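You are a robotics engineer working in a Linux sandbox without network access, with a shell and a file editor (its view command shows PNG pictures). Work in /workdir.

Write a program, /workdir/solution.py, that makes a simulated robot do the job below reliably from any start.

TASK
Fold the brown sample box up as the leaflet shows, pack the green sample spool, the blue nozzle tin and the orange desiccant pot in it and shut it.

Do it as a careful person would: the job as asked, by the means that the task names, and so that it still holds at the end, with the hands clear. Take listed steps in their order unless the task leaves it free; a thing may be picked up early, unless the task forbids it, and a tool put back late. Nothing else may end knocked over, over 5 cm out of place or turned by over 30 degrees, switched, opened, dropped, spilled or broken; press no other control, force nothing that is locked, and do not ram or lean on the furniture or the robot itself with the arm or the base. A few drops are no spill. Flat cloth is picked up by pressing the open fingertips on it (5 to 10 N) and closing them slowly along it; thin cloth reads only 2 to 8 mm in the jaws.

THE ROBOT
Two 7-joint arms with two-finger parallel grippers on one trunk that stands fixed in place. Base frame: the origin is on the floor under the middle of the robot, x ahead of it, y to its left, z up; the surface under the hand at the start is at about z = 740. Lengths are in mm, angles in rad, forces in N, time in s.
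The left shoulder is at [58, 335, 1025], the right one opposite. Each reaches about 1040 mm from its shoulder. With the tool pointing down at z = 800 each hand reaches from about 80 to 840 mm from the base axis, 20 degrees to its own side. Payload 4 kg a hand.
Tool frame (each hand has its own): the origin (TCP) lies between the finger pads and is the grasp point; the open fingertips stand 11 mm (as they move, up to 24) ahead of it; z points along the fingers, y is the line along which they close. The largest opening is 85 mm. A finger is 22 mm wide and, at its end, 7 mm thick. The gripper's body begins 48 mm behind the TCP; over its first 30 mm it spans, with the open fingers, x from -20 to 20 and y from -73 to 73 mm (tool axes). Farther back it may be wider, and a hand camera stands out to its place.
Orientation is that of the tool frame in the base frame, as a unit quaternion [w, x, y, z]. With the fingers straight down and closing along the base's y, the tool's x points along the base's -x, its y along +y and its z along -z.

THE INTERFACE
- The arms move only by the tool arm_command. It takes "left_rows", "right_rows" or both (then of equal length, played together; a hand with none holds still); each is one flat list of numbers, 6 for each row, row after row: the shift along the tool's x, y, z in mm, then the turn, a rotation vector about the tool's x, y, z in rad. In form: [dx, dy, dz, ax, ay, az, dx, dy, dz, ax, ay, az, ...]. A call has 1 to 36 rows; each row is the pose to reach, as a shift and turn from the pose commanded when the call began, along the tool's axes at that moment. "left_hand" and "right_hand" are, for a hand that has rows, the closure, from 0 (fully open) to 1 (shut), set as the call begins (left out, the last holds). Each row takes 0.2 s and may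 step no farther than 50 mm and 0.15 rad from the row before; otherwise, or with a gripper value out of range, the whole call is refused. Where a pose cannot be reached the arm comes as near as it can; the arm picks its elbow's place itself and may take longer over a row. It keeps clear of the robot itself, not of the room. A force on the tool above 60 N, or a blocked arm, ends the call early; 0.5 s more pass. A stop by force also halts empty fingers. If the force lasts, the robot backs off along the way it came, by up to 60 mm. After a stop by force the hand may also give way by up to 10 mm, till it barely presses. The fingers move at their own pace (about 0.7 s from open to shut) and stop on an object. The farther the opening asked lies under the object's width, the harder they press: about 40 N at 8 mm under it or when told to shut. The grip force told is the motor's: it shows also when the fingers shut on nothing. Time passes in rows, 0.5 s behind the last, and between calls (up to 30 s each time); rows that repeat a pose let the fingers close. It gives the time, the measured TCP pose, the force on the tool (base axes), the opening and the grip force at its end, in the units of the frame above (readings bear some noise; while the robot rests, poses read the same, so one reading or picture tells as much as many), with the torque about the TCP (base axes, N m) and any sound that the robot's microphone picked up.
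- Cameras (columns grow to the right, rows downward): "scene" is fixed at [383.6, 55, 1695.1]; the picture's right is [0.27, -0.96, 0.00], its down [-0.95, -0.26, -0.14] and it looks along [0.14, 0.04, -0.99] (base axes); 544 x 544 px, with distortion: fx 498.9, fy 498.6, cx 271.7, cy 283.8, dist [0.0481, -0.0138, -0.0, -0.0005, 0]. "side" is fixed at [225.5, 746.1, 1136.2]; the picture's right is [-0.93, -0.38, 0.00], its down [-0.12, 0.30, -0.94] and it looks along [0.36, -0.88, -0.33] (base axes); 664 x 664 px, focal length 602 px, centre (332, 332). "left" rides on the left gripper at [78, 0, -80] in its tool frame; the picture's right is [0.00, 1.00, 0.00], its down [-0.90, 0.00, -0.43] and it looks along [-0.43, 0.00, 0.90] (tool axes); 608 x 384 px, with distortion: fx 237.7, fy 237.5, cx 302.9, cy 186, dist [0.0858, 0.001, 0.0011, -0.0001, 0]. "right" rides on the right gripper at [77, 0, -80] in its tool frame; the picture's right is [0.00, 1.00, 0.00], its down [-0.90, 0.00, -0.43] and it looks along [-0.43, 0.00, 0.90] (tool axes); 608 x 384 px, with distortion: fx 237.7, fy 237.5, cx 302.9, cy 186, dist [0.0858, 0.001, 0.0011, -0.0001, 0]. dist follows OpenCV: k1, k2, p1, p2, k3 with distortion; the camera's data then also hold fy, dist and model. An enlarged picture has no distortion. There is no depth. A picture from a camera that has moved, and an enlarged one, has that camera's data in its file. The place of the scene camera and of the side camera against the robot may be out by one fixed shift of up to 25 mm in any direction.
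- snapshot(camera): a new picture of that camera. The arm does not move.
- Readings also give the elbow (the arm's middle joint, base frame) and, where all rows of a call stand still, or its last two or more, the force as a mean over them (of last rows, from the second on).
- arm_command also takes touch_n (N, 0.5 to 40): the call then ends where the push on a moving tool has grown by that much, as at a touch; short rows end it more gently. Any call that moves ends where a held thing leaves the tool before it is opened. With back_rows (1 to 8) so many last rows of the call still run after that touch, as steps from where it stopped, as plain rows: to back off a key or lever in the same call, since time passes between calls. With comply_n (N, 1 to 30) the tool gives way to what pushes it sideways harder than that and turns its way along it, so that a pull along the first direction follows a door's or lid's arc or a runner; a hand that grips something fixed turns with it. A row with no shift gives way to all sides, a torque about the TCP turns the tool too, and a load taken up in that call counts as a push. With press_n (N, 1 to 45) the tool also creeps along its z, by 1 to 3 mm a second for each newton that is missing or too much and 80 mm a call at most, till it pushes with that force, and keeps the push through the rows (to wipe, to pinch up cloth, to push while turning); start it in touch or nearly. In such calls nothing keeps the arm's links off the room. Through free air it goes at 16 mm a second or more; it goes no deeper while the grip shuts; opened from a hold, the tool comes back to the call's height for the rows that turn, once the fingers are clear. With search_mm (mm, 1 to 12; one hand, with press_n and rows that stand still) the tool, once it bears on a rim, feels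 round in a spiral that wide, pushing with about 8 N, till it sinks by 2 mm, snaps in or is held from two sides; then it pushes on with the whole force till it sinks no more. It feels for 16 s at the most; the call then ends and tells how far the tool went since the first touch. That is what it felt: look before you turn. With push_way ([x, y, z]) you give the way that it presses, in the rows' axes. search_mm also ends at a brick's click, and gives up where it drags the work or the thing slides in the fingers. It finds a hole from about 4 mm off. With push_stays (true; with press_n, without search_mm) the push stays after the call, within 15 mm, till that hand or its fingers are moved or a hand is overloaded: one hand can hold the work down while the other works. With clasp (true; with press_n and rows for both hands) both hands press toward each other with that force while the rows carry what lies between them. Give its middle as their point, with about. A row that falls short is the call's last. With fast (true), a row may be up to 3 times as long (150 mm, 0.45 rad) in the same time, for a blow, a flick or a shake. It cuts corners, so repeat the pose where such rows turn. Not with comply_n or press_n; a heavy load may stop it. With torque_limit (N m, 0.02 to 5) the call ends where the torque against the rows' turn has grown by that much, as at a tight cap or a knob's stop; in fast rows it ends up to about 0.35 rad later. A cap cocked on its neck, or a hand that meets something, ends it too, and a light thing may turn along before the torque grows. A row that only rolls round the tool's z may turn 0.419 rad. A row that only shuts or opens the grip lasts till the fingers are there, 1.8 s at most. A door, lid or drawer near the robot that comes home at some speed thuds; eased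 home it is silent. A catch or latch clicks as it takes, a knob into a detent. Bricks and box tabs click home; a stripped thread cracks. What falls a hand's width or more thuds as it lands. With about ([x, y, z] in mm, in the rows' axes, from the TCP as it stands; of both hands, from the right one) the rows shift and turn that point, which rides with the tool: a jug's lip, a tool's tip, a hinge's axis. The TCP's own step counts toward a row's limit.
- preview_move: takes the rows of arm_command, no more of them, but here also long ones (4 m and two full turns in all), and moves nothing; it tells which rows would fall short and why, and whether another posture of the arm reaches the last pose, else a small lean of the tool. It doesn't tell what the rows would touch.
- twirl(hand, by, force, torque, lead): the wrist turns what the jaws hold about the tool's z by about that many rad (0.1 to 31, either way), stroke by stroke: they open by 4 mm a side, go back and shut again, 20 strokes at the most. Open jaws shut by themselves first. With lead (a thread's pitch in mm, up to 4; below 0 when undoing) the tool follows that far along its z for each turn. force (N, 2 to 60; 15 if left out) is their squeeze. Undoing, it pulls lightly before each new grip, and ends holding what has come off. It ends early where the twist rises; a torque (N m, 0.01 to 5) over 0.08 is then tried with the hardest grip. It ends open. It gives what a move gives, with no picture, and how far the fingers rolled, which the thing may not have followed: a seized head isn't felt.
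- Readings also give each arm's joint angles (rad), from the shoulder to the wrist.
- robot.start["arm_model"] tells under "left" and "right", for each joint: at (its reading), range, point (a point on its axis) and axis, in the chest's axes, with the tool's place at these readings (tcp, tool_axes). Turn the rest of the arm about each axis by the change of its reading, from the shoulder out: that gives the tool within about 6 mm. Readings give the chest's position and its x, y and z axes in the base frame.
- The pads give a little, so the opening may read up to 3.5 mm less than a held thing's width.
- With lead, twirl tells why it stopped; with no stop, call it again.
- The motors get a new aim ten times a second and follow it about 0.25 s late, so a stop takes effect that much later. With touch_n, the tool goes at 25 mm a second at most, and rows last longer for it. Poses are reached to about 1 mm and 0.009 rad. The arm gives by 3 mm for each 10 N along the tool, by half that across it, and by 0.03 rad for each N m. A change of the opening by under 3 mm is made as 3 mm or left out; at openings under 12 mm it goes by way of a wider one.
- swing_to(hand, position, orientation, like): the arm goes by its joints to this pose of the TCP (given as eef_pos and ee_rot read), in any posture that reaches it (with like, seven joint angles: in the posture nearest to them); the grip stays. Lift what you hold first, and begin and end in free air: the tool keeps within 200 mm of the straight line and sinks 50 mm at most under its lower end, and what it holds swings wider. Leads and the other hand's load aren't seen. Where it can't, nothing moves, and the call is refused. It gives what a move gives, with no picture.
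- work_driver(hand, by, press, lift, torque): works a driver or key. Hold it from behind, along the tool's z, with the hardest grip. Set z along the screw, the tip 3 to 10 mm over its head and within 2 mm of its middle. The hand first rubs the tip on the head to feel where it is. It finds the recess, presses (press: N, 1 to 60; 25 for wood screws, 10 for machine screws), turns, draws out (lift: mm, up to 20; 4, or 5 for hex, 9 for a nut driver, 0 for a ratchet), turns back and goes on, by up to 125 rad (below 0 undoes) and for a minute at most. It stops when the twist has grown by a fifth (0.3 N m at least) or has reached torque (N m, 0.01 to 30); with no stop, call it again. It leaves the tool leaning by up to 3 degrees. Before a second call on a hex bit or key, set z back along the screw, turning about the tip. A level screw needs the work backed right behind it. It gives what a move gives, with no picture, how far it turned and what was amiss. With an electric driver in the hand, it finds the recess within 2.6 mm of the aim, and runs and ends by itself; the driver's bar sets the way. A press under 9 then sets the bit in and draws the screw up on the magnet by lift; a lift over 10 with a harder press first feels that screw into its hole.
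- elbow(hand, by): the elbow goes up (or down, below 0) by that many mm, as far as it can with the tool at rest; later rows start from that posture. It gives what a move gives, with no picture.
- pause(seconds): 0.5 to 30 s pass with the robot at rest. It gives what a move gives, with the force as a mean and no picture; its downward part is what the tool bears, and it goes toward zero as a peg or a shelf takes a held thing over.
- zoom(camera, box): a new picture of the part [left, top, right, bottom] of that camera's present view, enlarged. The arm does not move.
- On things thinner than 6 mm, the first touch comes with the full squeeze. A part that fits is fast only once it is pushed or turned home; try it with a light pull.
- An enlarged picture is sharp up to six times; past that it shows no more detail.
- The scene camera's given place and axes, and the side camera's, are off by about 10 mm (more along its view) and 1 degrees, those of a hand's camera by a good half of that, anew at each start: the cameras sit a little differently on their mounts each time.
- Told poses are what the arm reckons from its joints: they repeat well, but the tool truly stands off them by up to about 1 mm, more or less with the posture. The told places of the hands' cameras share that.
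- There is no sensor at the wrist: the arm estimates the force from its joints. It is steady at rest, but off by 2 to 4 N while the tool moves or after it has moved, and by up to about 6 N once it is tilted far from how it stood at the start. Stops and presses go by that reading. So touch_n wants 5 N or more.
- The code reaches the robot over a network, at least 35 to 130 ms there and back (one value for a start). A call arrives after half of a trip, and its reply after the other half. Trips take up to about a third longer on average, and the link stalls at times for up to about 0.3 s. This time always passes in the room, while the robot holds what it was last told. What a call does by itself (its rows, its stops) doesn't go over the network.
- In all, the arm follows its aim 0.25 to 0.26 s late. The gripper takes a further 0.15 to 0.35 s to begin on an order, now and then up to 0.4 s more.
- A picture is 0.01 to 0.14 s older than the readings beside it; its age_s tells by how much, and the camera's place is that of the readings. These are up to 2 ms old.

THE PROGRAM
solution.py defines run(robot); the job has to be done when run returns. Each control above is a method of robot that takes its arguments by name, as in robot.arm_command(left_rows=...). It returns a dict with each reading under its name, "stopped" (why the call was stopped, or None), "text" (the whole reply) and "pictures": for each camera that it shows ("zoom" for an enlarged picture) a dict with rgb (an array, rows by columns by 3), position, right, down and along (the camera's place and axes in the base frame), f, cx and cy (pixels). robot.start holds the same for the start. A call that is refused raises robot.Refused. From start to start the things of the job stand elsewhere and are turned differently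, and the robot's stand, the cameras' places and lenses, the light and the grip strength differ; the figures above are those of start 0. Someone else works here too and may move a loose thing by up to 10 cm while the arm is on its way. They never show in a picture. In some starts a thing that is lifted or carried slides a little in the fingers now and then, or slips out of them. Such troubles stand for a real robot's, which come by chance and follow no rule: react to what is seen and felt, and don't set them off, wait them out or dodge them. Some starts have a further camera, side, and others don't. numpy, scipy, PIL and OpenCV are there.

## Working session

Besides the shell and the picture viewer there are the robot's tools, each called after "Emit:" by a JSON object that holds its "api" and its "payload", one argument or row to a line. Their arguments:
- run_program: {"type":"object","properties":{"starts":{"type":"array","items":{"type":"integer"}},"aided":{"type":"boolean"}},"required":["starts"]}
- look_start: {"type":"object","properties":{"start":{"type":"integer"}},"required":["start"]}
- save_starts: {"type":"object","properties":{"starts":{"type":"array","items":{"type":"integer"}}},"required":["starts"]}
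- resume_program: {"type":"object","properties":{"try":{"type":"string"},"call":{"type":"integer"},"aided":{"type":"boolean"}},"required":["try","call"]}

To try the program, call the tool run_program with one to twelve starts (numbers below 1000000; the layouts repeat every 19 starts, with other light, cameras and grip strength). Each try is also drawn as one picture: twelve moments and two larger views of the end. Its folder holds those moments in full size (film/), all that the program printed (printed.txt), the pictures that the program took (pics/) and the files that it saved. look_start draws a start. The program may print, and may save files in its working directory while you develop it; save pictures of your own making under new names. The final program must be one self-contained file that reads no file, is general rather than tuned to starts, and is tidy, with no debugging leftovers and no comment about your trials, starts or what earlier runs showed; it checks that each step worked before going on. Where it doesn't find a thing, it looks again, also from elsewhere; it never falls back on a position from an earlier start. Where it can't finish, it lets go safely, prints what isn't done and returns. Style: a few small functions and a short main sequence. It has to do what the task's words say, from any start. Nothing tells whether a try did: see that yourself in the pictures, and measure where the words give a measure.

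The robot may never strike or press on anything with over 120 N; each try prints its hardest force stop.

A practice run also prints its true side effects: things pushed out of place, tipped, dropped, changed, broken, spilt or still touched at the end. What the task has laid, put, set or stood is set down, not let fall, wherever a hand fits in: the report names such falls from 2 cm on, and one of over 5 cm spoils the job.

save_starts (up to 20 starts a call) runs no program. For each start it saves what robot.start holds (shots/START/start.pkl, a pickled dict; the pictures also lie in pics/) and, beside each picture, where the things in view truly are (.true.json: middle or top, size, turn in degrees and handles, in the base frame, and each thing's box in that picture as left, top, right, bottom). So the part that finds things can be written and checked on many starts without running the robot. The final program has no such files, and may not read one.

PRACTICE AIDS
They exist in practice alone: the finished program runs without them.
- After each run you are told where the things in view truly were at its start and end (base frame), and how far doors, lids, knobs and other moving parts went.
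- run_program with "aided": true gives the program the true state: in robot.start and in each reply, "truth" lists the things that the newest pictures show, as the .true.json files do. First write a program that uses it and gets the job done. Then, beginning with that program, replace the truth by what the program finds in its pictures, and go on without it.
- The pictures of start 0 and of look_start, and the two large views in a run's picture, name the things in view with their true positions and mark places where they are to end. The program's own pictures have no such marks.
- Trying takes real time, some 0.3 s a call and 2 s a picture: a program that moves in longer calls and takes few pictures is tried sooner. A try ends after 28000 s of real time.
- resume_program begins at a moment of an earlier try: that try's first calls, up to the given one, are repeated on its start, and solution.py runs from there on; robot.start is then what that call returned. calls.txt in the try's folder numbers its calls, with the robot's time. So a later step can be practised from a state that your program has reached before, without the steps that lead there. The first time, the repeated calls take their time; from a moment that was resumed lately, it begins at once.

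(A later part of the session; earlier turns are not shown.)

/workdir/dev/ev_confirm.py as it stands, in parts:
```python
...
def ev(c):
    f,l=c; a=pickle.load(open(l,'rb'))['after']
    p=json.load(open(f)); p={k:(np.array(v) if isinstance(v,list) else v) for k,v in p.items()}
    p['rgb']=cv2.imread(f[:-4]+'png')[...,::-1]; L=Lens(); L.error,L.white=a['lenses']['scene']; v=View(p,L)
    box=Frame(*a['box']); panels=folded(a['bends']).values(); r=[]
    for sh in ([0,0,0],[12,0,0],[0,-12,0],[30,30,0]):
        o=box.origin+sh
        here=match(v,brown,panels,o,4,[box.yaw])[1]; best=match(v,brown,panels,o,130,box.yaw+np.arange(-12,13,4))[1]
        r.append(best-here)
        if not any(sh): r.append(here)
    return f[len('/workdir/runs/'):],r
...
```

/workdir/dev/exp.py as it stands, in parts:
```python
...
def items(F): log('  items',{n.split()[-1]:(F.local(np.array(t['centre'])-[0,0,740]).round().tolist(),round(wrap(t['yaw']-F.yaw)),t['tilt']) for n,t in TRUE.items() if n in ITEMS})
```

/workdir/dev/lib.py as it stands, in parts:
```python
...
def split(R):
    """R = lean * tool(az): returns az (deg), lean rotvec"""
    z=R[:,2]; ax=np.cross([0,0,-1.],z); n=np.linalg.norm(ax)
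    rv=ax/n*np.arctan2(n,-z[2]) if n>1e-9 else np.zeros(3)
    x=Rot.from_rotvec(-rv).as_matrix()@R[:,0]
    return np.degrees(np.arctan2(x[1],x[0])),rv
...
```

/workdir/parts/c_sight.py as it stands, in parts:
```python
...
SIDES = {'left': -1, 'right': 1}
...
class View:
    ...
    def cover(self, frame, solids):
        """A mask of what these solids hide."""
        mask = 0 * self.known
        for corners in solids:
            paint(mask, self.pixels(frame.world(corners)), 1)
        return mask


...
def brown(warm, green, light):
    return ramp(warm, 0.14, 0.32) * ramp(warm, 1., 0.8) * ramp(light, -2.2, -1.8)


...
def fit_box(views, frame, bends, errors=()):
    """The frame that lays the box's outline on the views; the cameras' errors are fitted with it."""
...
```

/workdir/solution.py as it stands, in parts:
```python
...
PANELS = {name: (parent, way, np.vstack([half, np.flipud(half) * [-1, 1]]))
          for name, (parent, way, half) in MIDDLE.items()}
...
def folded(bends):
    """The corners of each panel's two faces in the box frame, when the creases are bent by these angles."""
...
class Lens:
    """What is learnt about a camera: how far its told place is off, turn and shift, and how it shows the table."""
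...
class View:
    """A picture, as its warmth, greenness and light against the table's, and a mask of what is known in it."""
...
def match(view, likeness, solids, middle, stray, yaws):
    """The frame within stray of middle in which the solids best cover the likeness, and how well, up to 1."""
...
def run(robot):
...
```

```bash
cd /workdir; sed -n 1,168p parts/c_sight.py; cat dev/looks.py | head -40
```

```text
# ---------------------------------------------------------------- the shapes

# Each panel's parent, the way it points from its crease, and its outline, flat, from that crease on.
# The middle panels are given by their right half, the paired ones by the right one.
MIDDLE = {'floor': (None, 90, [(91.5, -69), (91.5, 69)]),
          'front wall': ('floor', -90, [(92.5, -69), (92.5, -110.1)]),
          'wall top': ('front wall', -90, [(88.3, -110.1), (88, -116.9)]),
          'inner wall': ('wall top', -90, [(88, -116.9), (85.5, -155)]),
          'back wall': ('floor', 90, [(91.3, 69), (91.3, 110.2)]),
          'lid': ('back wall', 90, [(87, 110.2), (87, 238)]),
          'flap': ('lid', 90, [(81.5, 238), (70.5, 270.3)])}
PAIRED = {'side': ('floor', 0, [(91.5, -65.7), (132.3, -65.7), (132.3, 65.7), (91.5, 65.7)]),
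          'front ear': ('side', -90, [(94.4, -65.7), (94.4, -117.5), (120, -117.5), (130.3, -97.5), (130.3, -65.7)]),
          'back ear': ('side', 90, [(94.4, 65.7), (94.4, 113.5), (121, 113.5), (130.3, 94), (130.3, 65.7)]),
          'wing': ('lid', 0, [(87, 116.2), (93, 117.5), (100, 123), (113, 141), (119, 153), (119, 219), (87, 231)]),
          'tab': ('inner wall', -90, [(33, -155), (35, -157.6), (65, -157.6), (67, -155)])}
SIDES = {'left': -1, 'right': 1}
PANELS = {name: (parent, way, np.vstack([half, np.flipud(half) * [-1, 1]]))
          for name, (parent, way, half) in MIDDLE.items()}
PANELS.update({f'{hand} {name}': (parent if parent in MIDDLE else f'{hand} {parent}', 90 + side * (way - 90),
                                  np.multiply(outline, [side, 1]))
               for name, (parent, way, outline) in PAIRED.items() for hand, side in SIDES.items()})


def prism(outline, low, high):
    return np.array([np.column_stack([outline, [z] * len(outline)]) for z in (low, high)])


def folded(bends):
    """The corners of each panel's two faces in the box frame, when the creases are bent by these angles."""
    moves, panels = {None: (np.eye(3), 0)}, {}
    for name, (parent, way, outline) in PANELS.items():
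        (axes, shift), root = moves[parent], np.append(outline[0], 1.5)
        turn = cv2.Rodrigues(np.append(unit(way - 90), 0) * np.radians(bends.get(name, 0)))[0]
        axes, shift = moves[name] = axes @ turn, shift + axes @ (root - turn @ root)
        panels[name] = prism(outline, 0, 3) @ axes.T + shift
    return panels


def disc(radius):
    return radius * unit(np.arange(0, 360, 15)).T


def oblong(length, width):
    return np.array([(1, 1), (-1, 1), (-1, -1), (1, -1)]) * [length / 2, width / 2]


# ---------------------------------------------------------------- pictures

GRAIN = 2.          # the size of a pixel in a plan of the table


class Lens:
    """What is learnt about a camera: how far its told place is off, turn and shift, and how it shows the table."""

    def __init__(self):
        self.error, self.white = np.zeros(6), None


class View:
    """A picture, as its warmth, greenness and light against the table's, and a mask of what is known in it."""

    def __init__(self, picture, lens):
        red, green, blue = cv2.split(np.log(cv2.GaussianBlur(np.float32(picture['rgb']), (0, 0), 0.7) + 6))
        tones = np.dstack([red - blue, green - (red + blue) / 2, green])
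        if lens.white is None:
            bright = tones[green > np.percentile(green, 55)]
            lens.white = np.median(bright[bright[:, 0] < np.percentile(bright[:, 0], 60)], axis=0)
        self.picture, self.error, self.tones, self.known = picture, lens.error, tones - lens.white, 0 * green

    def camera(self):
        axes = np.array([self.picture[k] for k in ('right', 'down', 'along')])
        return (self.picture['position'] - [0, 0, TABLE] + self.error[3:] @ axes,
                cv2.Rodrigues(np.radians(self.error[:3]))[0] @ axes)

    def pixels(self, points):
        position, axes = self.camera()
        x, y, depth = np.moveaxis((points - position) @ axes.T, -1, 0)
        x, y = x / np.maximum(depth, 1), y / np.maximum(depth, 1)
        k1, k2, p1, p2, k3 = self.picture.get('dist', [0] * 5)
        r = np.minimum(x * x + y * y, 3)
        gain = 1 + r * (k1 + r * (k2 + r * k3))
        x, y = x * gain + 2 * p1 * x * y + p2 * (r + 2 * x * x), y * gain + 2 * p2 * x * y + p1 * (r + 2 * y * y)
        return np.stack([self.picture['cx'] + self.picture['f'] * x,
                         self.picture['cy'] + self.picture.get('fy', self.picture['f']) * y], -1)

    def shadow(self, points):
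        """The places on the table that these points hide."""
        position = self.camera()[0]
        return (position + (points - position) * position[2] / (position[2] - points[..., 2:]))[..., :2]

    def plan(self, likeness, middle, reach):
        """A likeness, and what is known, laid flat on the table round middle, with x along the rows."""
        steps = GRAIN * np.arange(-(reach // GRAIN), reach // GRAIN + 1)
        x, y = np.meshgrid(middle[0] + steps, middle[1] + steps)
        pixels = self.pixels(np.dstack([x, y, 0 * x]))
        return likeness(*cv2.split(sample(self.tones, pixels))), sample(self.known, pixels)

    def cover(self, frame, solids):
        """A mask of what these solids hide."""
        mask = 0 * self.known
        for corners in solids:
            paint(mask, self.pixels(frame.world(corners)), 1)
        return mask


def sample(image, pixels):
    return cv2.remap(image, np.float32(pixels), None, cv2.INTER_LINEAR)


def paint(canvas, corners, value):
    hull = cv2.convexHull(np.int32(np.round(corners.reshape(-1, 2) * 16)))
    cv2.fillConvexPoly(canvas, hull, value, shift=4)


def morph(plan, operation, mm):
    size = int(mm / GRAIN) | 1
    return cv2.morphologyEx(plan, operation, cv2.getStructuringElement(cv2.MORPH_ELLIPSE, (size, size)))


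def ramp(values, none, full):
    return np.clip((values - none) / (full - none), 0, 1)


def brown(warm, green, light):
    return ramp(warm, 0.14, 0.32) * ramp(warm, 1., 0.8) * ramp(light, -2.2, -1.8)


def blue(warm, green, light):
    return morph(ramp(warm, -0.16, -0.34) * ramp(green, 0.2, 0.1), cv2.MORPH_CLOSE, 38)


def black(warm, green, light):
    grey = ramp(warm, 0.26, 0.12) * ramp(green, 0.26, 0.14)
    return morph(ramp(morph(light * grey, cv2.MORPH_BLACKHAT, 74), 0.25, 0.55), cv2.MORPH_CLOSE, 18)


def dark(warm, green, light):
    return morph(ramp(np.percentile(light, 70) - light, 0.7, 1.), cv2.MORPH_CLOSE, 18)


def white(warm, green, light):
    """Small bright faces with something written on them."""
    face = morph(light, cv2.MORPH_CLOSE, 8)
    bright = ramp(morph(face, cv2.MORPH_TOPHAT, 46), 0.03, 0.11) * ramp(light, -0.9, -0.6) * ramp(abs(warm), 0.22, 0.14)
    return bright * morph(ramp(face - light, 0.03, 0.08), cv2.MORPH_DILATE, 30)


def lettered(warm, green, light):
    strokes = ramp(morph(light, cv2.MORPH_BLACKHAT, 4), 0.04, 0.08) * ramp(morph(warm, cv2.MORPH_DILATE, 10), 0.3, 0.2)
    return morph(morph(morph(strokes, cv2.MORPH_CLOSE, 8), cv2.MORPH_OPEN, 6), cv2.MORPH_DILATE, 26)


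def bare(warm, green, light):
    even = morph(light, cv2.MORPH_GRADIENT, 4) < 0.15
    return np.float32(even & (abs(warm) < 0.14) & (green < 0.1) & (light > -0.55))


def stencil(view, frame, solids, reach):
    """Weights that compare the plan of these solids with a rim round them."""
    half = int(reach // GRAIN)
    inside = np.zeros((2 * half + 1, 2 * half + 1), np.float32)
    for corners in solids:
        paint(inside, (view.shadow(frame.world(corners)) - frame.origin[:2]) / GRAIN + half, 1)
    rim = morph(inside, cv2.MORPH_DILATE, 18) - inside
    return inside / max(inside.sum(), 1) - rim / max(rim.sum(), 1)


from exp import *
import glob
def unpack(p): return {**p,'rgb':cv2.imdecode(p['rgb'],1)}
def loadlook(f):
    d=pickle.load(open(f,'rb')); a=d['after']; L=Lens(); L.error,L.white=a['lenses']['scene']
    return d,View(unpack(d['wide']),L),View(unpack(d['close']),L)
```

```bash
cd /workdir; cat > dev/ev_seat.py <<'P'
import sys; sys.path.insert(0,'/workdir')
from solution import *
import glob, json
from multiprocessing import Pool
def load(f):
    p=json.load(open(f)); p={k:(np.array(v) if isinstance(v,list) else v) for k,v in p.items()}
    p['rgb']=cv2.imread(f[:-4]+'png')[...,::-1]; return p
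B={n:90 for n in PANELS if n!='floor' and 'tab' not in n}
def ev(run):
    fs=sorted(glob.glob(run+'/pics/*_scene.json')); L=Lens(); View(load(fs[1]),L)
    last,conf=View(load(fs[-1]),L),View(load(fs[-2]),L)
    panels=folded(B).values()
    box,s=match(last,brown,panels,np.array([450.,-30,0]),200,np.arange(-24,13,4)); r=[s]
    for sh in ([0,0,0],[30,30,0],[-60,0,0],[0,90,0]):
        o=box.origin+sh
        r+=[match(conf,brown,panels,o,4,[box.yaw])[1],match(conf,brown,panels,o,130,box.yaw+np.arange(-12,13,4))[1]]
    return run.split('/')[-1],r
if __name__=='__main__':
    for f,r in Pool(8).map(ev,sorted(glob.glob('/workdir/runs/11[45]_*'))): print(f,np.round(r,2).tolist())
P
python3 dev/ev_seat.py
cd dev; sed -e 's/r.append(best-here)/r.append(best-here); r.append(best)/' ev_confirm.py > ev_confirm2.py; timeout 500 python3 ev_confirm2.py | head -12
```

```text
114_start57 [0.88, 0.09, 0.09, -0.0, 0.09, 0.09, 0.09, 0.09, 0.09]
114_start58 [0.94, 0.54, 0.55, 0.27, 0.54, 0.41, 0.55, 0.18, 0.54]
114_start59 [0.92, 0.24, 0.25, 0.06, 0.25, 0.09, 0.25, 0.17, 0.25]
114_start60 [0.89, 0.21, 0.21, -0.0, 0.21, 0.18, 0.21, 0.13, 0.21]
114_start61 [0.9, 0.17, 0.17, -0.0, 0.17, 0.17, 0.17, 0.08, 0.16]
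114_start62 [0.89, 0.45, 0.45, 0.14, 0.45, 0.34, 0.45, 0.16, 0.45]
114_start63 [0.88, 0.75, 0.75, 0.25, 0.74, 0.48, 0.75, 0.12, 0.73]
114_start64 [0.91, 0.06, 0.06, -0.04, 0.06, 0.06, 0.06, 0.06, 0.06]
114_start65 [0.93, 0.42, 0.42, -0.08, 0.42, 0.2, 0.42, -0.09, 0.41]
114_start66 [0.95, 0.58, 0.58, 0.15, 0.58, 0.41, 0.59, 0.12, 0.59]
115_start67 [0.91, 0.46, 0.46, 0.21, 0.45, 0.33, 0.46, 0.19, 0.45]
115_start68 [0.92, 0.6, 0.61, 0.16, 0.61, 0.43, 0.61, 0.13, 0.61]
115_start69 [0.84, 0.6, 0.6, 0.18, 0.6, 0.43, 0.6, 0.17, 0.6]
115_start70 [0.89, 0.57, 0.57, 0.15, 0.57, 0.42, 0.58, 0.14, 0.58]
115_start71 [0.92, 0.15, 0.16, 0.04, 0.16, 0.16, 0.17, 0.15, 0.16]
115_start72 [0.91, 0.12, 0.13, -0.04, 0.13, 0.05, 0.13, 0.01, 0.13]
115_start73 [0.92, 0.79, 0.79, 0.37, 0.8, 0.39, 0.8, 0.14, 0.81]
115_start74 [0.89, 0.57, 0.57, 0.17, 0.57, 0.37, 0.57, 0.13, 0.57]
115_start75 [0.93, 0.52, 0.52, 0.08, 0.52, 0.45, 0.53, 0.13, 0.52]
153
[[0.  0.2 0.  0.  0.2 0.  0.2 0.1 0.2]
 [0.  0.4 0.4 0.1 0.4 0.  0.4 0.2 0.4]
 [0.  0.5 0.5 0.1 0.5 0.1 0.5 0.3 0.5]
 [0.  0.7 0.7 0.1 0.7 0.1 0.7 0.5 0.7]
 [0.  0.8 0.8 0.2 0.8 0.2 0.8 0.5 0.8]
 [0.  0.9 0.9 0.2 0.9 0.3 0.9 0.6 0.9]
 [0.2 0.9 0.9 0.3 0.9 0.3 0.9 0.7 0.9]]
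088_start11/pics/253_scene.json [0.18, 0.2, 0.02, 0.23, 0.24, 0.16, 0.2, 0.28, 0.26]
088_start11/pics/338_scene.json [0.14, 0.67, 0.53, 0.32, 0.67, 0.2, 0.67, 0.56, 0.67]
088_start11/pics/360_scene.json [0.07, 0.54, 0.47, 0.18, 0.54, 0.12, 0.54, 0.63, 0.6]
088_start11/pics/314_scene.json [0.05, 0.55, 0.5, 0.26, 0.54, 0.1, 0.54, 0.4, 0.55]
```

```bash
cd /workdir; cat parts/d_steps.py; sed -n 200,300p parts/c_sight.py; cat dev/traced.sh; cat dev/tracer.py | head -80
```

```text
# ---------------------------------------------------------------- folding the tray

FLOOR = 2.5         # the height at which fingertips bear on flat card
BEAR = 15.          # N with which a finger bears on an edge, so that friction lifts it
SET = 6.            # s for which a crease is held overbent, so that it stays


def chain_end(lengths, bends, short=0.):
    """Where the outer face of a chain of bent panels ends, less short: (out from the crease, up)."""
    slopes = np.cumsum(bends)
    lengths = np.r_[lengths[:-1], lengths[-1] - short]
    return np.array([lengths @ cos(slopes) + 1.5 * sin(slopes[-1]),
                     lengths @ sin(slopes) + 1.5 - 1.5 * cos(slopes[-1])])


def push(slope, along, across):
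    """A force toward the crease along a panel at this slope, and across it the way it folds."""
    return across * unit(slope + 90) - along * unit(slope)


def holder_options(box, spots):
    """Ways to press on the card, at one or more points each; the hand leans only along its narrow side."""
    for spot, heading, lean in itertools.product(spots, range(0, 360, 45), (0, -10, 10, -20, 20)):
        points = np.atleast_2d(spot) + [0, 0, FINGER * abs(sin(lean))]
        yield 0., None, [box.pose(point, heading, lean * unit(heading)) for point in points]


class Team:
    """A step in which one hand holds the card down, and answers each push, while the other works on it.

    Making a team plans the step.  Its bends are those at which the creases should rest afterward.
    """
    height, weight, openings = TRAVEL, 28., (0, 0)      # of the way in; N of the hold; of worker and holder

    def __init__(self, scene, options, holds):
        self.scene, self.arms = scene, scene.arms
        workers, holders = (ranked(ways, scene.obstacles(), self.height) for ways in (options, holds))
        least = 6
        while True:
            self.cost, room, work, hold = best_pair(workers, holders, self.mismatch, least)
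            if not work:
                raise Trouble('no room for both hands')
            if scene.allows(hold, work):
                break
            unfit = next((plan for plan in (work, hold) if not scene.allows(plan)), None)
            workers, holders = ([plan for plan in plans if plan is not unfit] for plans in (workers, holders))
            least = least if unfit else room + 5
        self.hand, self.choice, self.path = work.hand, work.choice, work.path
        self.holder, (self.spot, *self.later) = hold.hand, hold.path

    def mismatch(self, choice, hold):
        return 0.

    def holding(self, force=(0, 0, 0)):
        return pressing(self.holder, self.spot, [-force[0], -force[1], -self.weight])

    def begin(self):
        self.arms.enter(self.holder, self.spot, self.openings[1], self.height)
        self.arms.move({self.holder: [raised(self.spot, 60)]})
        self.scene.confirm()
        self.arms.move({self.holder: [raised(self.spot, 12), self.spot, self.holding()]})
        self.arms.enter(self.hand, self.path[0], self.openings[0], self.height)

    def stroke(self, steps, opening=None):
        """Runs the working hand through (pose, force), while the other holds against it."""
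        work = np.array([pressing(self.hand, pose, force) for pose, force in steps])
        work[:, 3] += 360 * np.round((self.path[0][3] - work[:, 3]) / 360)
        self.arms.move({self.hand: work, self.holder: [self.holding(force) for _, force in steps]},
                       None if opening is None else {self.hand: opening})

    def glide(self, poses, opening=None):
        self.stroke([(pose, np.zeros(3)) for pose in poses], opening)

    def end(self):
        """Lets go, and leaves by the way that the hands came."""
        for hand, opening in zip((self.hand, self.holder), self.openings):
            if self.arms.opening(hand) < opening - 5:
                self.arms.grip(hand, opening)
        with contextlib.suppress(Trouble):
            if self.arms.away(self.hand):
                way_back = self.arms.aim[self.hand], self.path[0]
                self.arms.move({self.hand: [raised(pose, self.height) for pose in way_back]})
            self.arms.park(self.hand, height=self.height)
        if self.arms.aim[self.holder][2] < self.spot[2]:
            self.arms.move({self.holder: [self.spot]})
        self.arms.park(self.holder, self.hand, height=self.height)

    def done(self):
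        return all(abs(self.scene.bends[name] - bend) < 18 for name, bend in self.bends.items())


def at_crease(crease, choice, place, force=(0, 0), tilt=0.):
    """The pose and force for shut fingers whose inner lower edge is at place, (out, up) from the crease."""
    spot, heading, lean = choice[0], choice[1], np.add(choice[2], [tilt, 0])
    axes = tool_axes([0, 0, 0, heading, *lean])
    tip = [place[0], spot, place[1] + 7 * abs(axes[2, 1])] + FINGER * axes[:, 0] * np.sign(axes[0, 0])
    return crease.pose(tip, heading, lean), spin([force[0], 0, force[1]], crease.yaw)


class Fold(Team):
    """Folds a chain of panels about a crease whose frame has x pointing out along the flat card."""
    shares, slope, grip, force = [1], 60, 7, 8

    def __init__(self, scene, crease, spots, holds):
        self.crease, self.length = crease, sum(self.lengths)
        reach = [(self.length + 7, 0), (self.length / 2, self.length / 2), chain_end(self.lengths, self.shapes[-1], 8)]
        usable = [spot for spot in spots if not scene.brink(crease.world([self.length, spot, 0]))]
        choices = itertools.product(usable, (0, 180), itertools.product((0, -8), (0, -12, 12, -22, 22)))
        options = [(abs(choice[0]) / 25 - choice[2][0] / 2, choice,
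                    [at_crease(crease, choice, place)[0] for place in reach]) for choice in choices]
        super().__init__(scene, options, holder_options(scene.box, [(*hold, FLOOR) for hold in holds]))

    def mismatch(self, choice, hold):
        return abs(self.crease.local(hold[:3])[1] - choice[0]) / 12

    def trace(self, points):
        self.stroke([at_crease(self.crease, self.choice, *point) for point in points])

    def feel_edge(self, force):
        """Bears on the flat panel's edge and sets the crease by where that is."""
        start, edge = self.length + 7, (self.length, 0)
        self.trace([((start, 10),), ((start, 0), (0, -5))])
        for _ in range(3):
            self.trace([(edge, (-force, -5))] * 2)
            expected, _ = at_crease(self.crease, self.choice, edge)
            miss = (self.arms.pose(self.hand) - expected)[:2] @ unit(self.crease.yaw)
            self.crease = self.crease.part(miss, 0, 0)
            if abs(miss) < 2:
                return
        raise Trouble('no edge where the panel should end')

    def lift(self):
        """Lifts the edge by friction, far enough to leave it standing off the table."""
        for force in (BEAR, BEAR + 3, BEAR + 6):
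            self.feel_edge(force)
            points = [(chain_end(self.lengths, np.multiply(self.shares, s)), push(s, force, min(s / 6 - 2, 3)))
                      for s in np.arange(0, self.slope + 1, 5)]
            self.trace(points[:7])
            held = np.linalg.norm(self.arms.give(self.hand)) > 4
            if held:
                self.trace(points[7:])
                self.arms.wait(2)
            (out, up), far = points[-1 if held else 6][0], self.length + 7
            self.trace([((out + 10, up + 2),), ((far, up * 0.7),), ((far, 1),)])
            if held:
                return
        raise Trouble('the edge slips off the fingers')

    def bend(self):
        """Pushes the panels through their shapes, reaching past the edge, and holds the last."""
        points = []
        for bends in self.shapes:
            slope = sum(bends)
            place = chain_end(self.lengths, bends, self.grip * (slope >= 90)) - [0, self.grip * (slope < 90)]
            points.append((np.maximum(place, [-np.inf, 1]), push(slope, 4 * max(0, cos(slope)), 4)))
        self.trace(points + [(points[-1][0], push(slope, 0, self.force))])
        self.arms.wait(SET)
        self.trace([(place,) for place, _ in points[:len(points) // 4:-1]])

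    def work(self):
        if sum(max(0, self.scene.bends.get(name, 0)) for name in self.bends) < 40:
            self.lift()
        else:
            self.trace([((self.length + 7, 1),)])
        self.bend()


class Side(Fold):
    lengths, grip, force, shapes = [41.3], 8, 10, np.linspace([20], [153], 12)

    def __init__(self, scene, side):
        sign, self.bends = SIDES[side], {f'{side} side': 88, f'{side} front ear': -24, f'{side} back ear': -24}
        super().__init__(scene, scene.box.part(91.5 * sign, 0, 90 - 90 * sign), (0, -30, 30),
                         [(-55 * sign, y) for y in (-30, 0, 30)])


class Ears(Team):
    """Swings in the two ears of a side, and sets that side upright again."""

    def __init__(self, scene, side):
        self.box, self.sign = scene.box, SIDES[side]
        self.bends = {f'{side} front ear': 86, f'{side} back ear': 86}
        leans = [(0, 0)] + [lean * unit(way) for lean in (10, 20) for way in range(0, 360, 45)]
        options = [(0., choice, [pose for end in (-1, 1) for pose in self.sweep(choice, end)[::2]])
                   for choice in itertools.product(range(0, 360, 45), leans)]
        super().__init__(scene, options, holder_options(self.box, [(-50 * self.sign, y, FLOOR) for y in (-25, 0, 25)]))

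    def touching(self, choice, point, way):
        """The pose of shut fingers beside an upright panel that passes through the point and faces this way."""
        point, out = np.array([point, [*unit(way), 0]]) * [self.sign, 1, 1]
        x, y, z = out @ tool_axes([0, 0, 0, choice[0], *choice[1]])
        return self.box.pose(point + out * (1.5 + FINGER * abs(x) + 9 * abs(y) + 25 * max(0, z)), *choice)

    def sweep(self, choice, end):
        """Poses that swing an ear round; the fingers roll toward its root, so as not to drag the side in."""
        angles = np.linspace(-55, 152, 15)
        points = [92.5, 65.7 * end] + (np.interp(angles, [10, 90], [43, 28]) * unit(end * (angles + 90))).T
        return [self.touching(choice, [*point, 12], end * angle) for point, angle in zip(points, angles)]

    def work(self):
        for end in (-1, 1):
            poses = self.sweep(self.choice, end)
            self.glide([raised(poses[0], 62)] + poses)
            self.arms.wait(SET)
            self.glide(poses[:7:-1] + [raised(poses[8], 62)])
        nudge = (110, 62), (110, 26), *[(88, 26)] * 3, (110, 26)
        self.glide([self.touching(self.choice, [x, 0, z], 0) for x, z in nudge])


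class Front(Fold):
    """Raises the front wall with its top and the inner wall."""
    lengths, shares, slope, grip, force = [41.1, 6.8, 38.1], (0, 0.7, 0.3), 65, 16, 4
    shapes = [(0, 15, 3), (0, 24, 6), (8, 32, 10), (20, 38, 13), (35, 40, 13), (50, 40, 13), (70, 36, 12), (92, 32, 8)]
    bends = {'front wall': 49, 'wall top': 24, 'inner wall': 7}

    def __init__(self, scene):
        super().__init__(scene, scene.box.part(0, -69, -90), (0, -20, 20), [(x, 45) for x in (-30, 0, 30)])

    def work(self):
        super().work()
        self.trace([((60, 50),)])


def drawback(opening):
    """How far the open fingertips stand behind the shut ones."""
    return 57 * (cos(5.9) - np.sqrt(1 - (opening / 114 - sin(5.9)) ** 2))


def straddling(crease, choice, place, opening, lean):
    """The pose of open jaws, leaning outward, whose inner pad ends at place, (out, up) from the crease."""
    spot, heading, aside = choice
    out, up = place + opening / 2 * unit(-lean) - drawback(opening) * unit(90 - lean)
    return crease.pose([out, spot, up], heading, (lean, aside))


class Lock(Team):
    """One hand rolls the inner wall over the ears and pinches it; the other then presses its tabs home."""
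    height, openings, bends = 110., (44, 0), {'front wall': 90, 'wall top': 84, 'inner wall': 96}
    # Bends of the three creases and the hand's lean, for each opening of the jaws.
    stages = [[((30, 24, 7), 10), ((49, 24, 7), 14), ((70, 30, 15), 20), ((86, 30, 18), 25), ((86, 36, 30), 25),
               ((87, 45, 45), 25)],
              [((90, 55, 55), 25)], [((90, 65, 63), 22)], [((90, 74, 68), 12)], [((90, 82, 71), 2)]]

    def __init__(self, scene):
        self.crease = scene.box.part(0, -69, -90)
        options = [(0., choice, [self.rolling(choice, *shape)[0] for stage in self.stages for shape in stage])
                   for choice in itertools.product((-35, 35), (-90, 90), (0, -10, 10))]
        holds = holder_options(scene.box, [[(x / 2, 45, FLOOR), (x, -64, 44)] for x in (-72, 72)])
        # A fingertip that leans outward would bear on the wall itself, and not drive the tabs down.
        super().__init__(scene, options, [hold for hold in holds if hold[2][0][4:] @ unit(self.crease.yaw) < 1])

    def rolling(self, choice, bends, lean):
        """The pose, force and opening that hold the panels in this shape."""
        place = chain_end(Front.lengths, bends, 8) + 7 * np.clip((180 - lean - sum(bends)) / 15, 0, 1) * unit(-lean)
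        opening = 44 if sum(bends) < 180 else (1.5 - place[0]) / cos(lean)
        return straddling(self.crease, choice, place, opening, lean), [0, 0, 3 * min(0, cos(sum(bends)))], opening

    def pinch(self, opening, pull=0.):
        """Moves the jaws on the doubled wall, low down, while the hand pulls it outward."""
        width = self.arms.opening(self.hand)
        pose = straddling(self.crease, self.choice, np.array([1.5 - width, 6]), width, 0)
        self.stroke([(pose, spin([pull, 0, 0], self.crease.yaw))] * 4, opening)

    def work(self):
        self.arms.clicks = 0
        for stage in self.stages:
            steps = [self.rolling(self.choice, *shape) for shape in stage]
            self.stroke([step[:2] for step in steps + steps[-1:] * 2], steps[-1][2])
        self.pinch(29)
        for _ in range(8):
            self.pinch(0, 14)
            if self.arms.opening(self.hand) < 12.5:
                break
            self.pinch(self.arms.opening(self.hand) + 4, 14)
        self.pinch(0)
        floor, self.spot = self.spot, self.later[0]
        self.arms.move({self.holder: [floor, raised(floor, 62), raised(self.spot, 62), self.spot, self.holding()]})
        for self.weight in (30, 36, 42, 48):
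            self.pinch(15)
            if self.arms.clicks >= 2:
                return
            self.pinch(0)
        self.pinch(70)
        raise Trouble('the tabs do not click')

    def done(self):
        return self.arms.clicks >= 2 or super().done()


# ---------------------------------------------------------------- folding the lid

class Wing(Fold):
    lengths, shapes = [31], np.linspace([20], [157], 13)

    def __init__(self, scene, side):
        sign, self.bends = SIDES[side], {f'{side} wing': 94}
        super().__init__(scene, scene.box.part(86.8 * sign, 187, 90 - 90 * sign), (0, -12, 12),
                         [(-48 * sign, y) for y in (160, 187, 210)])


class Flap(Fold):
    """Bends the flap only so far that it springs against the front wall, which keeps the lid shut."""
    lengths, shapes, bends = [32.4], np.linspace([20], [95], 13), {'flap': 59}

    def __init__(self, scene):
        super().__init__(scene, scene.box.part(0, 238, 90), (0, -40, 40), [(x, 135) for x in (-50, 0, 50)])


BACK = 41.2         # the back wall's height


class Back(Team):
    """One hand holds a side wall; the other swings the back wall up by a wing, which keeps the lid straight."""
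    height, weight, openings, bends = 185., 0., (30, 24), {'back wall': 40}

    def __init__(self, scene):
        self.crease = scene.box.part(0, 69, 90)
        options = [(0., choice, [self.on_wing(choice, bend) for bend in (0, 45, 90)])
                   for choice in itertools.product((-85.5, 85.5), (0, 180))]
        holds = [(0., None, [scene.box.pose([x, -28, 24], heading, (0, -lean))])
                 for x, heading, lean in itertools.product((-91.5, 91.5), (-90, 90), (20, 35))]
        super().__init__(scene, options, holds)

    def on_wing(self, choice, bend, off=0.):
        """The pose of jaws on a wing when the back wall stands at this angle, or drawn off it."""
        spot, heading = choice
        lean = 42 - 0.8 * bend
        out, up = chain_end([BACK + 62], [bend]) + 18 * unit(bend + 90) + off * unit(90 - lean)
        return self.crease.pose([out, spot, up], heading, (lean, 0))

    def swing(self, bends, opening=None):
        self.glide([self.on_wing(self.choice, bend) for bend in bends], opening)

    def work(self):
        self.arms.grip(self.holder, 0)
        self.swing([0])
        self.swing([0] * 4, 0)
        self.swing(range(0, 91, 6))
        self.arms.wait(SET)
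        self.swing(range(90, 50, -6))
        self.swing([54] * 4, 30)
        self.glide([self.on_wing(self.choice, 54, 40)])


class Shut(Team):
    """One hand rolls the lid over; the other backs the front wall, then tucks the flap in."""
    height, weight, bends = 185., 0., {'back wall': 87, 'lid': 92, 'flap': 89}
    # Bends of the back wall and the lid, how far from its crease the lid is pushed, the hand's lean and its push.
    roll = [(16, 0, 145, 45, 0), (20, 0, 104, 45, 0), (40, 0, 104, 45, 0), (55, 4, 100, 45, 0), (70, 8, 100, 40, 0),
            (72, 8, 36, 35, 0), (80, 9, 36, 28, 1), (90, 12, 36, 20, 2), (90, 25, 36, 15, 4), (90, 40, 36, 10, 4),
            (90, 52, 36, 8, 4), (89, 66, 36, 8, 4)]
    press = [(88, 78, 36, 0, 9), *[(88, 85, 36, 0, 13)] * 4]
    # The way of the other finger, (out, up) from the front wall's foot, its lean and its push.
    tuck = [((12, 28), 20, 0), ((0.5, 28), 20, 0), ((16, 36), 0, 0), ((16, 62), 0, 0), ((7, 62), 0, 0), ((0, 54), 0, 3),
            ((-5, 49), 0, 4), ((-10, 45), 0, 5), ((-5, 45), 0, 0)]

    def __init__(self, scene):
        self.crease, self.front = scene.box.part(0, 69, 90), scene.box.part(0, -69, -90)
        choices = [(0, 0, (0, aside)) for aside in (0, -10, 10)]
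        options = [(0., choice, [self.closing(choice, *shape)[0] for shape in self.roll[::2] + self.press[-1:]])
                   for choice in choices]
        holds = [(0., None, [at_crease(self.front, choice, place, tilt=lean)[0] for place, lean, _ in self.tuck])
                 for choice in choices]
        super().__init__(scene, options, holds)

    def closing(self, choice, wall, lid, reach, tilt, force):
        return at_crease(self.crease, choice, chain_end([BACK, reach], [wall, lid]), push(wall + lid, 0, force), tilt)

    def close(self, shapes):
        self.stroke([self.closing(self.choice, *shape) for shape in shapes])

    def work(self):
        way = [pressing(self.holder, pose, spin([-force, 0, 0], self.front.yaw))
               for pose, (*_, force) in zip(self.later, self.tuck[1:])]
        self.spot = way[0]
        self.close(self.roll)
        self.scene.bends.update({'back wall': 46, 'lid': 38})       # where the lid would spring back to
        self.arms.move({self.holder: way[1:-1]})
        self.spot = way[-2]
        self.close(self.press)
        self.spot = way[-1]
        self.close(self.press[1:] + [(88, 82, 36, 0, 6)])
        self.arms.move({self.holder: [way[4], way[1]]})
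        self.spot = way[1]
        self.close(self.roll[-2:-1])

    def done(self):
        return super().done() and not self.scene.in_sight
    steps = np.arange(-reach - 1, reach + 1.1, 0.25)
    warm = np.clip(across(view.tones, faces[outer], steps)[..., 0], -0.1, 0.7)
    drop = warm[:, :-8] - warm[:, 8:]
    peak = np.maximum(drop - 0.7 * drop.max(1, keepdims=True), 0)
    ends = peak @ steps[4:-4] / (peak.sum(1) + 1e-9)
    within, beyond = across(view.tones, faces[outer] + normals * ends[:, None], [-3, 3]).transpose(1, 2, 0)
    good = (abs(beside) > 0.9) & (drop.max(1) > 0.12) & (brown(*within) > 0.5) & beyond.any(0)
    return points[outer][good], normals[good], (np.sum(faces[outer] * normals, 1) + ends)[good]


CAMERA_ERROR = np.array([1, 1, 1, 12, 12, 12])      # how far a camera is usually off


def fit_box(views, frame, bends, errors=()):
    """The frame that lays the box's outline on the views; the cameras' errors are fitted with it."""
    def adopt(guess):
        for error, values in zip(errors, guess[3:].reshape(-1, 6)):
            error[:] = values
        return Frame(*guess[:3])

    def costs(guess):
        box = adopt(guess)
        miss = np.concatenate([np.sum(view.pixels(box.world(points)) * normals, 1) - ends
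                               for view, (points, normals, ends) in zip(views, hits)])
        return np.r_[miss / np.hypot(1, 4 * miss / reach) ** 0.75, (guess[:3] - start) / 50,
                     3 * (guess[3:].reshape(-1, 6) / CAMERA_ERROR).ravel()]

    start = np.r_[frame.origin[:2], frame.yaw]
    guess = np.concatenate([start, *errors])
    for reach in (12, 8, 5, 3, 2) if errors else (8, 4, 2):
        hits = [outline_hits(view, adopt(guess), folded(bends).values(), reach) for view in views]
        guess = least_squares(costs, guess).x
    return adopt(guess)


# An item's length, width and height, its place in the box, its likeness from afar and in a hand's shade, its shape.
Item = namedtuple('Item', 'size place far near shape')
SPOOL, TIN, POT = 'green sample spool', 'blue nozzle tin', 'orange desiccant pot'
ITEMS = {TIN: Item((59, 39, 20), (50, 7), blue, blue, prism(oblong(58, 38), 10, 20)),
         SPOOL: Item((56, 56, 24), (-47, 10), black, dark, prism(disc(28), 0, 24)),
         POT: Item((35, 35, 28), (5, 22), white, lettered, prism(disc(17), 28, 28))}


def bulk(item):
    return [prism(oblong(*item.size[:2]) * 1.1, 0, item.size[2])]


def find_item(view, item, likeness, middle, stray):
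    """The item's frame within stray of middle, or None; it is then known in the view."""
    yaws = range(0, 180, 3) if item.size[0] != item.size[1] else [0]
    frame, _ = match(view, likeness, [item.shape], middle, stray, yaws[::4])
    frame, score = match(view, likeness, [item.shape], frame.origin, min(stray, 40), yaws)
    if score > 0.55:
        view.known = np.maximum(view.known, view.cover(frame, bulk(item)))
        return frame


def extent(shares):
    """Where the shares first drop, on either side of their middle."""
    middle = len(shares) // 2
    down, up = (np.argmax(np.r_[half, 0] < 0.8) for half in (shares[middle::-1], shares[middle:]))
    return middle - down, middle + up


def clear_top(view, box, items):
    """The corners of the oblong of table round the flat blank on which nothing but the items stands."""
    view.known = np.max([view.cover(box, folded({}).values())]
                        + [view.cover(frame, bulk(ITEMS[name])) for name, frame in items.items()], 0)
    plan, known = view.plan(bare, box.origin, 500)
    clear = morph(np.maximum(plan, morph(known, cv2.MORPH_DILATE, 18)), cv2.MORPH_CLOSE, 4)
    clear, middle = cv2.morphologyEx(clear, cv2.MORPH_OPEN, np.ones((31, 31))), len(clear) // 2
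    rows = extent(clear[:, middle - 10:middle + 50].mean(1))
    columns = extent(clear[slice(*rows)].mean(0))
    rows = extent(clear[:, slice(*columns)].mean(1))
    return box.origin[:2] + GRAIN * (np.c_[columns, rows] - middle)


def fit_bends(view, frame, bends, aims):
    """The bends, on the way from those given to the aims, with which the box best covers the card."""
    def stage(share):
        return bends | {name: bends.get(name, 0) * (1 - share) + aim * share for name, aim in aims.items()}

    def score(share):
        return np.vdot(card, view.cover(frame, folded(stage(share)).values())) + 100 * share

    card = 2 * brown(*cv2.split(view.tones)) - 1
    return stage(max(np.linspace(0, 1, 13), key=score))
#!/bin/bash
printf "import sys; sys.path.insert(0,'/workdir/dev')\nfrom tracer import traced as run\n" > /workdir/solution.py
"""Runs the real program with logging against the truth (when aided)."""
import load
from exp import *
import time,traceback,json
N=[0]; LAST={}
def tb():
    b=TRUE.get('brown sample box'); return b and Frame(*b['centre'][:2],b['yaw'])
NAMES={'lid flap':'flap','left lid wing':'left wing','right lid wing':'right wing'}
def true_bends(): return {NAMES.get(n,n):t['now'] for n,t in TRUE.items() if 'now' in t}
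class Robot:
    def __init__(s,r): s.r=r; s.start=r.start; s.Refused=r.Refused; take(r.start); s.clock=0; s.n=0
    def __getattr__(s,name):
        def f(**k):
            r=getattr(s.r,name)(**k); s.n+=1; LAST['new']=take(r) if name in('snapshot','zoom') else {}; s.clock=r.get('clock',s.clock)
            if name in('snapshot','zoom'): c='zoom' if name=='zoom' else k['camera']; LAST[c]=r['pictures'][c]; LAST[c+'_new']=LAST['new']
            if name=='preview_move' and 'short by' in r['text']: log('   preview',len(k),LAST.get('room'),re.findall('.*short by.*',r['text'])[0][:150])
            if name=='swing_to': log(f'   ! #{s.n} swing',k['hand'],np.array(r[k['hand']+'_joint angles']),f't{s.clock:.0f}')
            for hd in HANDS:
                J=r.get(hd+'_joint angles')
                if J is not None:
                    if (J[1]<0)!=LAST.get(hd+'flip',False): log(f'   ! #{s.n} {hd} j2 now {J[1]:.2f}',np.array(J),r[hd+'_eef_pos'],r[hd+'_elbow'])
                    LAST[hd+'flip']=J[1]<0
                    if name=='arm_command': print(s.n,hd,*J,*r[hd+'_eef_pos'],*r[hd+'_ee_rot'],*r[hd+'_elbow'],file=open('joints.txt','a'))
            h=re.findall('heard:.*',r['text'])
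            if r.get('stopped') or h or ('short by' in r['text'] and name!='preview_move'): log(f"   t{s.clock:.0f} #{s.n}",(r.get('stopped') or '')[:70],*h,*[x[:120] for x in re.findall('.*short by.*',r['text'])])
            return r
        return f
def pack(p): return {**p,'rgb':cv2.imencode('.png',p['rgb'])[1]}
def state(S): return dict(box=np.r_[S.box.origin[:2],S.box.yaw],bends=dict(S.bends),top=S.top,stowed=set(S.stowed),items={n:np.r_[f.origin[:2],f.yaw] for n,f in S.items.items()},lenses={c:(l.error.copy(),l.white) for c,l in S.lenses.items()},aim={h:a.copy() for h,a in S.arms.aim.items()})
def install():
    look=Scene.look
    def look2(S,aims={}):
        before=state(S); t=time.time()
        try: look(S,aims)
        finally:
            R=S.arms.robot; T=tb(); B=true_bends(); new=set(LAST.get('scene_new',{}))|set(LAST.get('zoom_new',{})); new={NAMES.get(n,n) for n in new}
            pickle.dump(dict(before=before,after=state(S),aims=aims,wide=pack(LAST['scene']),close=pack(LAST.get('zoom',LAST['scene'])),true=dict(TRUE),new=new),open(f'look{R.n:03d}.pkl','wb'))
            d=lambda f,g:np.r_[g.local(f.origin)[:2],wrap(f.yaw-g.yaw)]
            msg=f'  look t{R.clock:.0f} #{R.n} box {np.r_[S.box.origin[:2],S.box.yaw]}'
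            if T: msg+=f' err {d(S.box,T)} '+' '.join(f"{short(n)}={B[n]:.0f}"+(f'~{S.bends[n]:.0f}' if n in aims else '') for n in B if n in aims or (abs(B[n])>1.5 and abs(B[n]-LAST.get('B',{}).get(n,0))>4))
            else: msg+=' '+' '.join(f'{short(n)}~{S.bends[n]:.0f}' for n in aims)
            LAST['B']=B
            for n in ITEMS:
                f=S.items.get(n); t=TRUE.get(n)
                if not f: msg+=f' NO {n[-4:]}'
                elif t and np.linalg.norm(f.origin[:2]-t['centre'][:2])>5: msg+=f" {n[-4:]} off {f.origin[:2]-t['centre'][:2]}"
                if t and t.get('tilt',0)>10: msg+=f" {n[-4:]} tilt {t['tilt']}"
            log(msg)
    Scene.look=look2
    att=load.attempt
    def att2(S,step):
        log(type(step).__name__,getattr(step,'name',''),step.hand,f'{step.cost:.0f}',step.choice if step.choice is not None else '',*(['room',LAST['room'][0]] if isinstance(step,Team) else []))
        ok=att(S,step)
        if not ok: log('  NOT DONE')
        if isinstance(step,Pack) and tb() and step.name in TRUE: log('   at',tb().local(np.array(TRUE[step.name]['centre'])-[0,0,740]))
        if isinstance(step,(Shut,Seat)) and tb(): log('   END',' '.join(f"{short(n)}={t['now']:.0f}"+(f"@{t['centre'][2]-740:.0f}" if short(n) in('flap','lid') else '') for n,t in TRUE.items() if 'now' in t and short(n) in ('flap','lid','bw','top','iw','LLW','RLW')))
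        return ok
    load.attempt=att2
    fi=load.find_item
    def fi2(view,item,lk,middle,stray):
        f=fi(view,item,lk,middle,stray)
        if stray<20:
            n=[n for n in ITEMS if ITEMS[n] is item][0]; t=TRUE.get(n)
            view.known=0*view.known; log('   hover',round(match(view,lk,[item.shape],f.origin if f else middle,2 if f else 14,[f.yaw if f else 0])[1],2),f and (f.origin[:2]-middle[:2]),t and f and f.origin[:2]-t['centre'][:2])
        return f
    load.find_item=fi2
    bp=load.best_pair
    def bp2(*a):
        r=bp(*a); LAST['room']=r[2] and (round(r[1]),r[2].hand,r[2].path[0].round(),r[3].path[0].round()); return r
    load.best_pair=bp2
    load.print=lambda *a:log('  !',*a)
def traced(robot):
    install()
    try: load.run(Robot(robot))
    except Exception: log(traceback.format_exc())
def restore(robot,run,n):
    """The scene as it was after look n of that run."""
    install(); d=pickle.load(open(glob.glob(f'/workdir/runs/{run}*/look{n:03d}.pkl')[0],'rb'))['after']
    robot.start=dict(robot.pause(seconds=0.5)); R=Robot(robot); R.n=n+1; A=Arms(R); A.aim=d['aim']; S=Scene(A)
    S.box=Frame(*d['box']); S.bends=d['bends']; S.top=d['top']; S.stowed=d.get('stowed',set()); S.items={n:Frame(*v) for n,v in d['items'].items()}
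```

```bash
cd /workdir; cat > /tmp/t.py <<'P'
import sys; sys.path.insert(0,'/workdir/dev')
from ev_seat import *
run='/workdir/runs/115_start72/pics/'
L=Lens(); View(load(run+'003_scene.json'),L)
B={'back wall':87,'lid':92,'flap':89,'front wall':90,'wall top':84,'inner wall':96}
for s in SIDES: B.update({f'{s} side':88,f'{s} front ear':86,f'{s} back ear':86,f'{s} wing':94})
P=folded(B).values()
w=View(load(run+'347_scene.json'),L); z=View(load(run+'348_zoom.json'),L)
box,s=match(w,brown,P,np.array([450.,-30,0]),200,np.arange(-24,13,4)); box=fit_box([w],box,B); box=fit_box([z],box,B)
print(box.origin,box.yaw,s)
for n in (351,357,363,369):
    v=View(load(run+f'{n}_scene.json'),L)
    h=match(v,brown,P,box.origin,4,[box.yaw]); b=match(v,brown,P,box.origin,130,box.yaw+np.arange(-12,13,4))
    print(n,round(h[1],2),round(b[1],2),b[0].origin-box.origin,b[0].yaw)
v=View(load(run+'351_scene.json'),L)
cv2.imwrite('/tmp/a.png',np.hstack([cv2.cvtColor(np.uint8(255*brown(*cv2.split(v.tones))),cv2.COLOR_GRAY2BGR),v.picture['rgb'][...,::-1]]))
P
python3 /tmp/t.py
```

```text
[450.40097704 -11.40837966   0.        ] -0.9246161524877998 0.8989965915679932
351 -0.04 0.14 [  4. -12.   0.] -0.9246161524877998
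357 -0.02 0.17 [  2. -12.   0.] -0.9246161524877998
363 -0.01 0.18 [  4. -12.   0.] -0.9246161524877998
369 -0.04 0.13 [  2. -12.   0.] -0.9246161524877998
```

View /tmp/a.png

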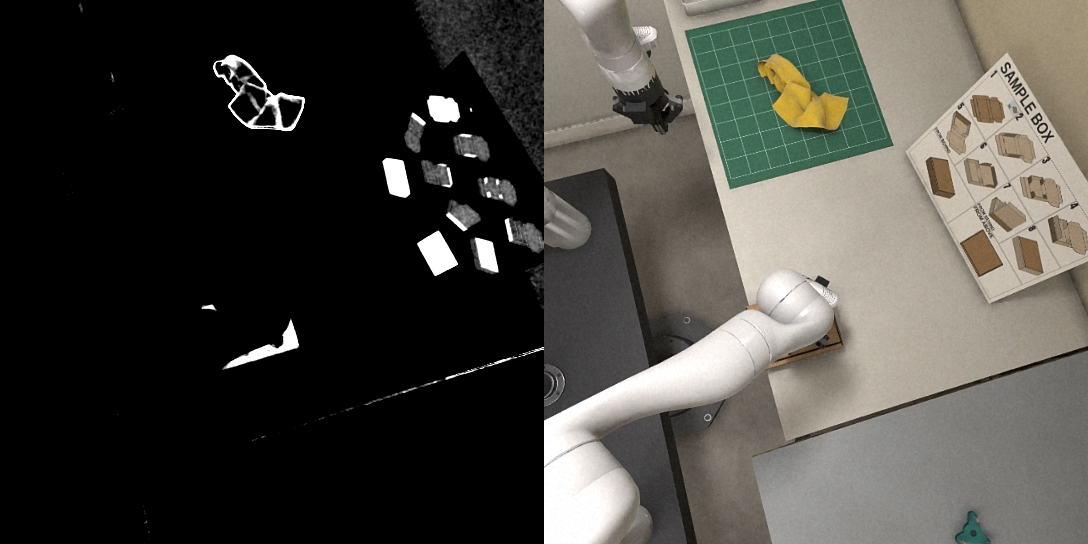

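```bash
cd /workdir; cat > /tmp/t.py <<'P'
import sys; sys.path.insert(0,'/workdir/dev')
from ev_seat import *
B={'back wall':87,'lid':92,'flap':89,'front wall':90,'wall top':84,'inner wall':96}
for s in SIDES: B.update({f'{s} side':88,f'{s} front ear':86,f'{s} back ear':86,f'{s} wing':94})
P=folded(B).values()
for run in sorted(glob.glob('/workdir/runs/11[45]_*')):
    fs=sorted(glob.glob(run+'/pics/*_scene.json')); zs=sorted(glob.glob(run+'/pics/*_zoom.json'))
    L=Lens(); View(load(fs[1]),L); w=View(load(fs[-1]),L); z=View(load(zs[-1]),L)
    b0,s=match(w,brown,P,np.array([450.,-30,0]),200,np.arange(-24,13,4)); b1=fit_box([w],b0,B); b2=fit_box([z],b1,B)
    print(run[-7:],(b1.origin-b0.origin)[:2].round(1),(b2.origin-b0.origin)[:2].round(1), b2.origin[:2].round())
    if run.endswith('72'):
        im=np.ascontiguousarray(z.picture['rgb'][...,::-1])
        for b,c in((b0,(0,255,0)),(b2,(0,0,255))):
            m=np.uint8(z.cover(b,P)); cv2.drawContours(im,cv2.findContours(m,0,1)[0],-1,c,1)
        cv2.imwrite('/tmp/a.png',cv2.resize(im[150:500,100:480],None,fx=2,fy=2))
P
python3 /tmp/t.py
```

```text
start57 [3.  2.1] [1.9 2.3] [492. -30.]
start58 [1.7 9.8] [-0.2 12. ] [498. -36.]
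start59 [1.8 9.4] [ 0.4 10.9] [478. -27.]
start60 [0.7 0.3] [-4.9  0.8] [477. -65.]
start61 [0.5 2.5] [4.3 1.6] [552. -56.]
start62 [2.4 0.2] [-0.1  0.2] [476. -32.]
start63 [1.2 1.9] [-0.9  0.4] [485. -36.]
start64 [-3.   5.8] [-4.7  0.6] [485. -27.]
start65 [-0.7  2. ] [-0.6  1.2] [459. -91.]
start66 [ 1.4 -2. ] [-0.2 -2.7] [452.  -1.]
start67 [0.9 8.8] [-1.1 10.1] [477. -10.]
start68 [1.3 0.1] [ 1. -0.] [491. -44.]
start69 [-1. -1.] [-0.8  0.6] [519. -39.]
start70 [-0.4  8.9] [-0.7  2.2] [485. -28.]
start71 [ 1.7 11.2] [ 3.3 12.2] [479. -30.]
start72 [-2.3 11.2] [-2.5 13.1] [452. -11.]
start73 [1.2 0.2] [-0.1  0.8] [454. -51.]
start74 [2.4 1.3] [2.7 0.9] [473. -51.]
start75 [1.7 1.1] [-1.8 -3.7] [486. -34.]
```

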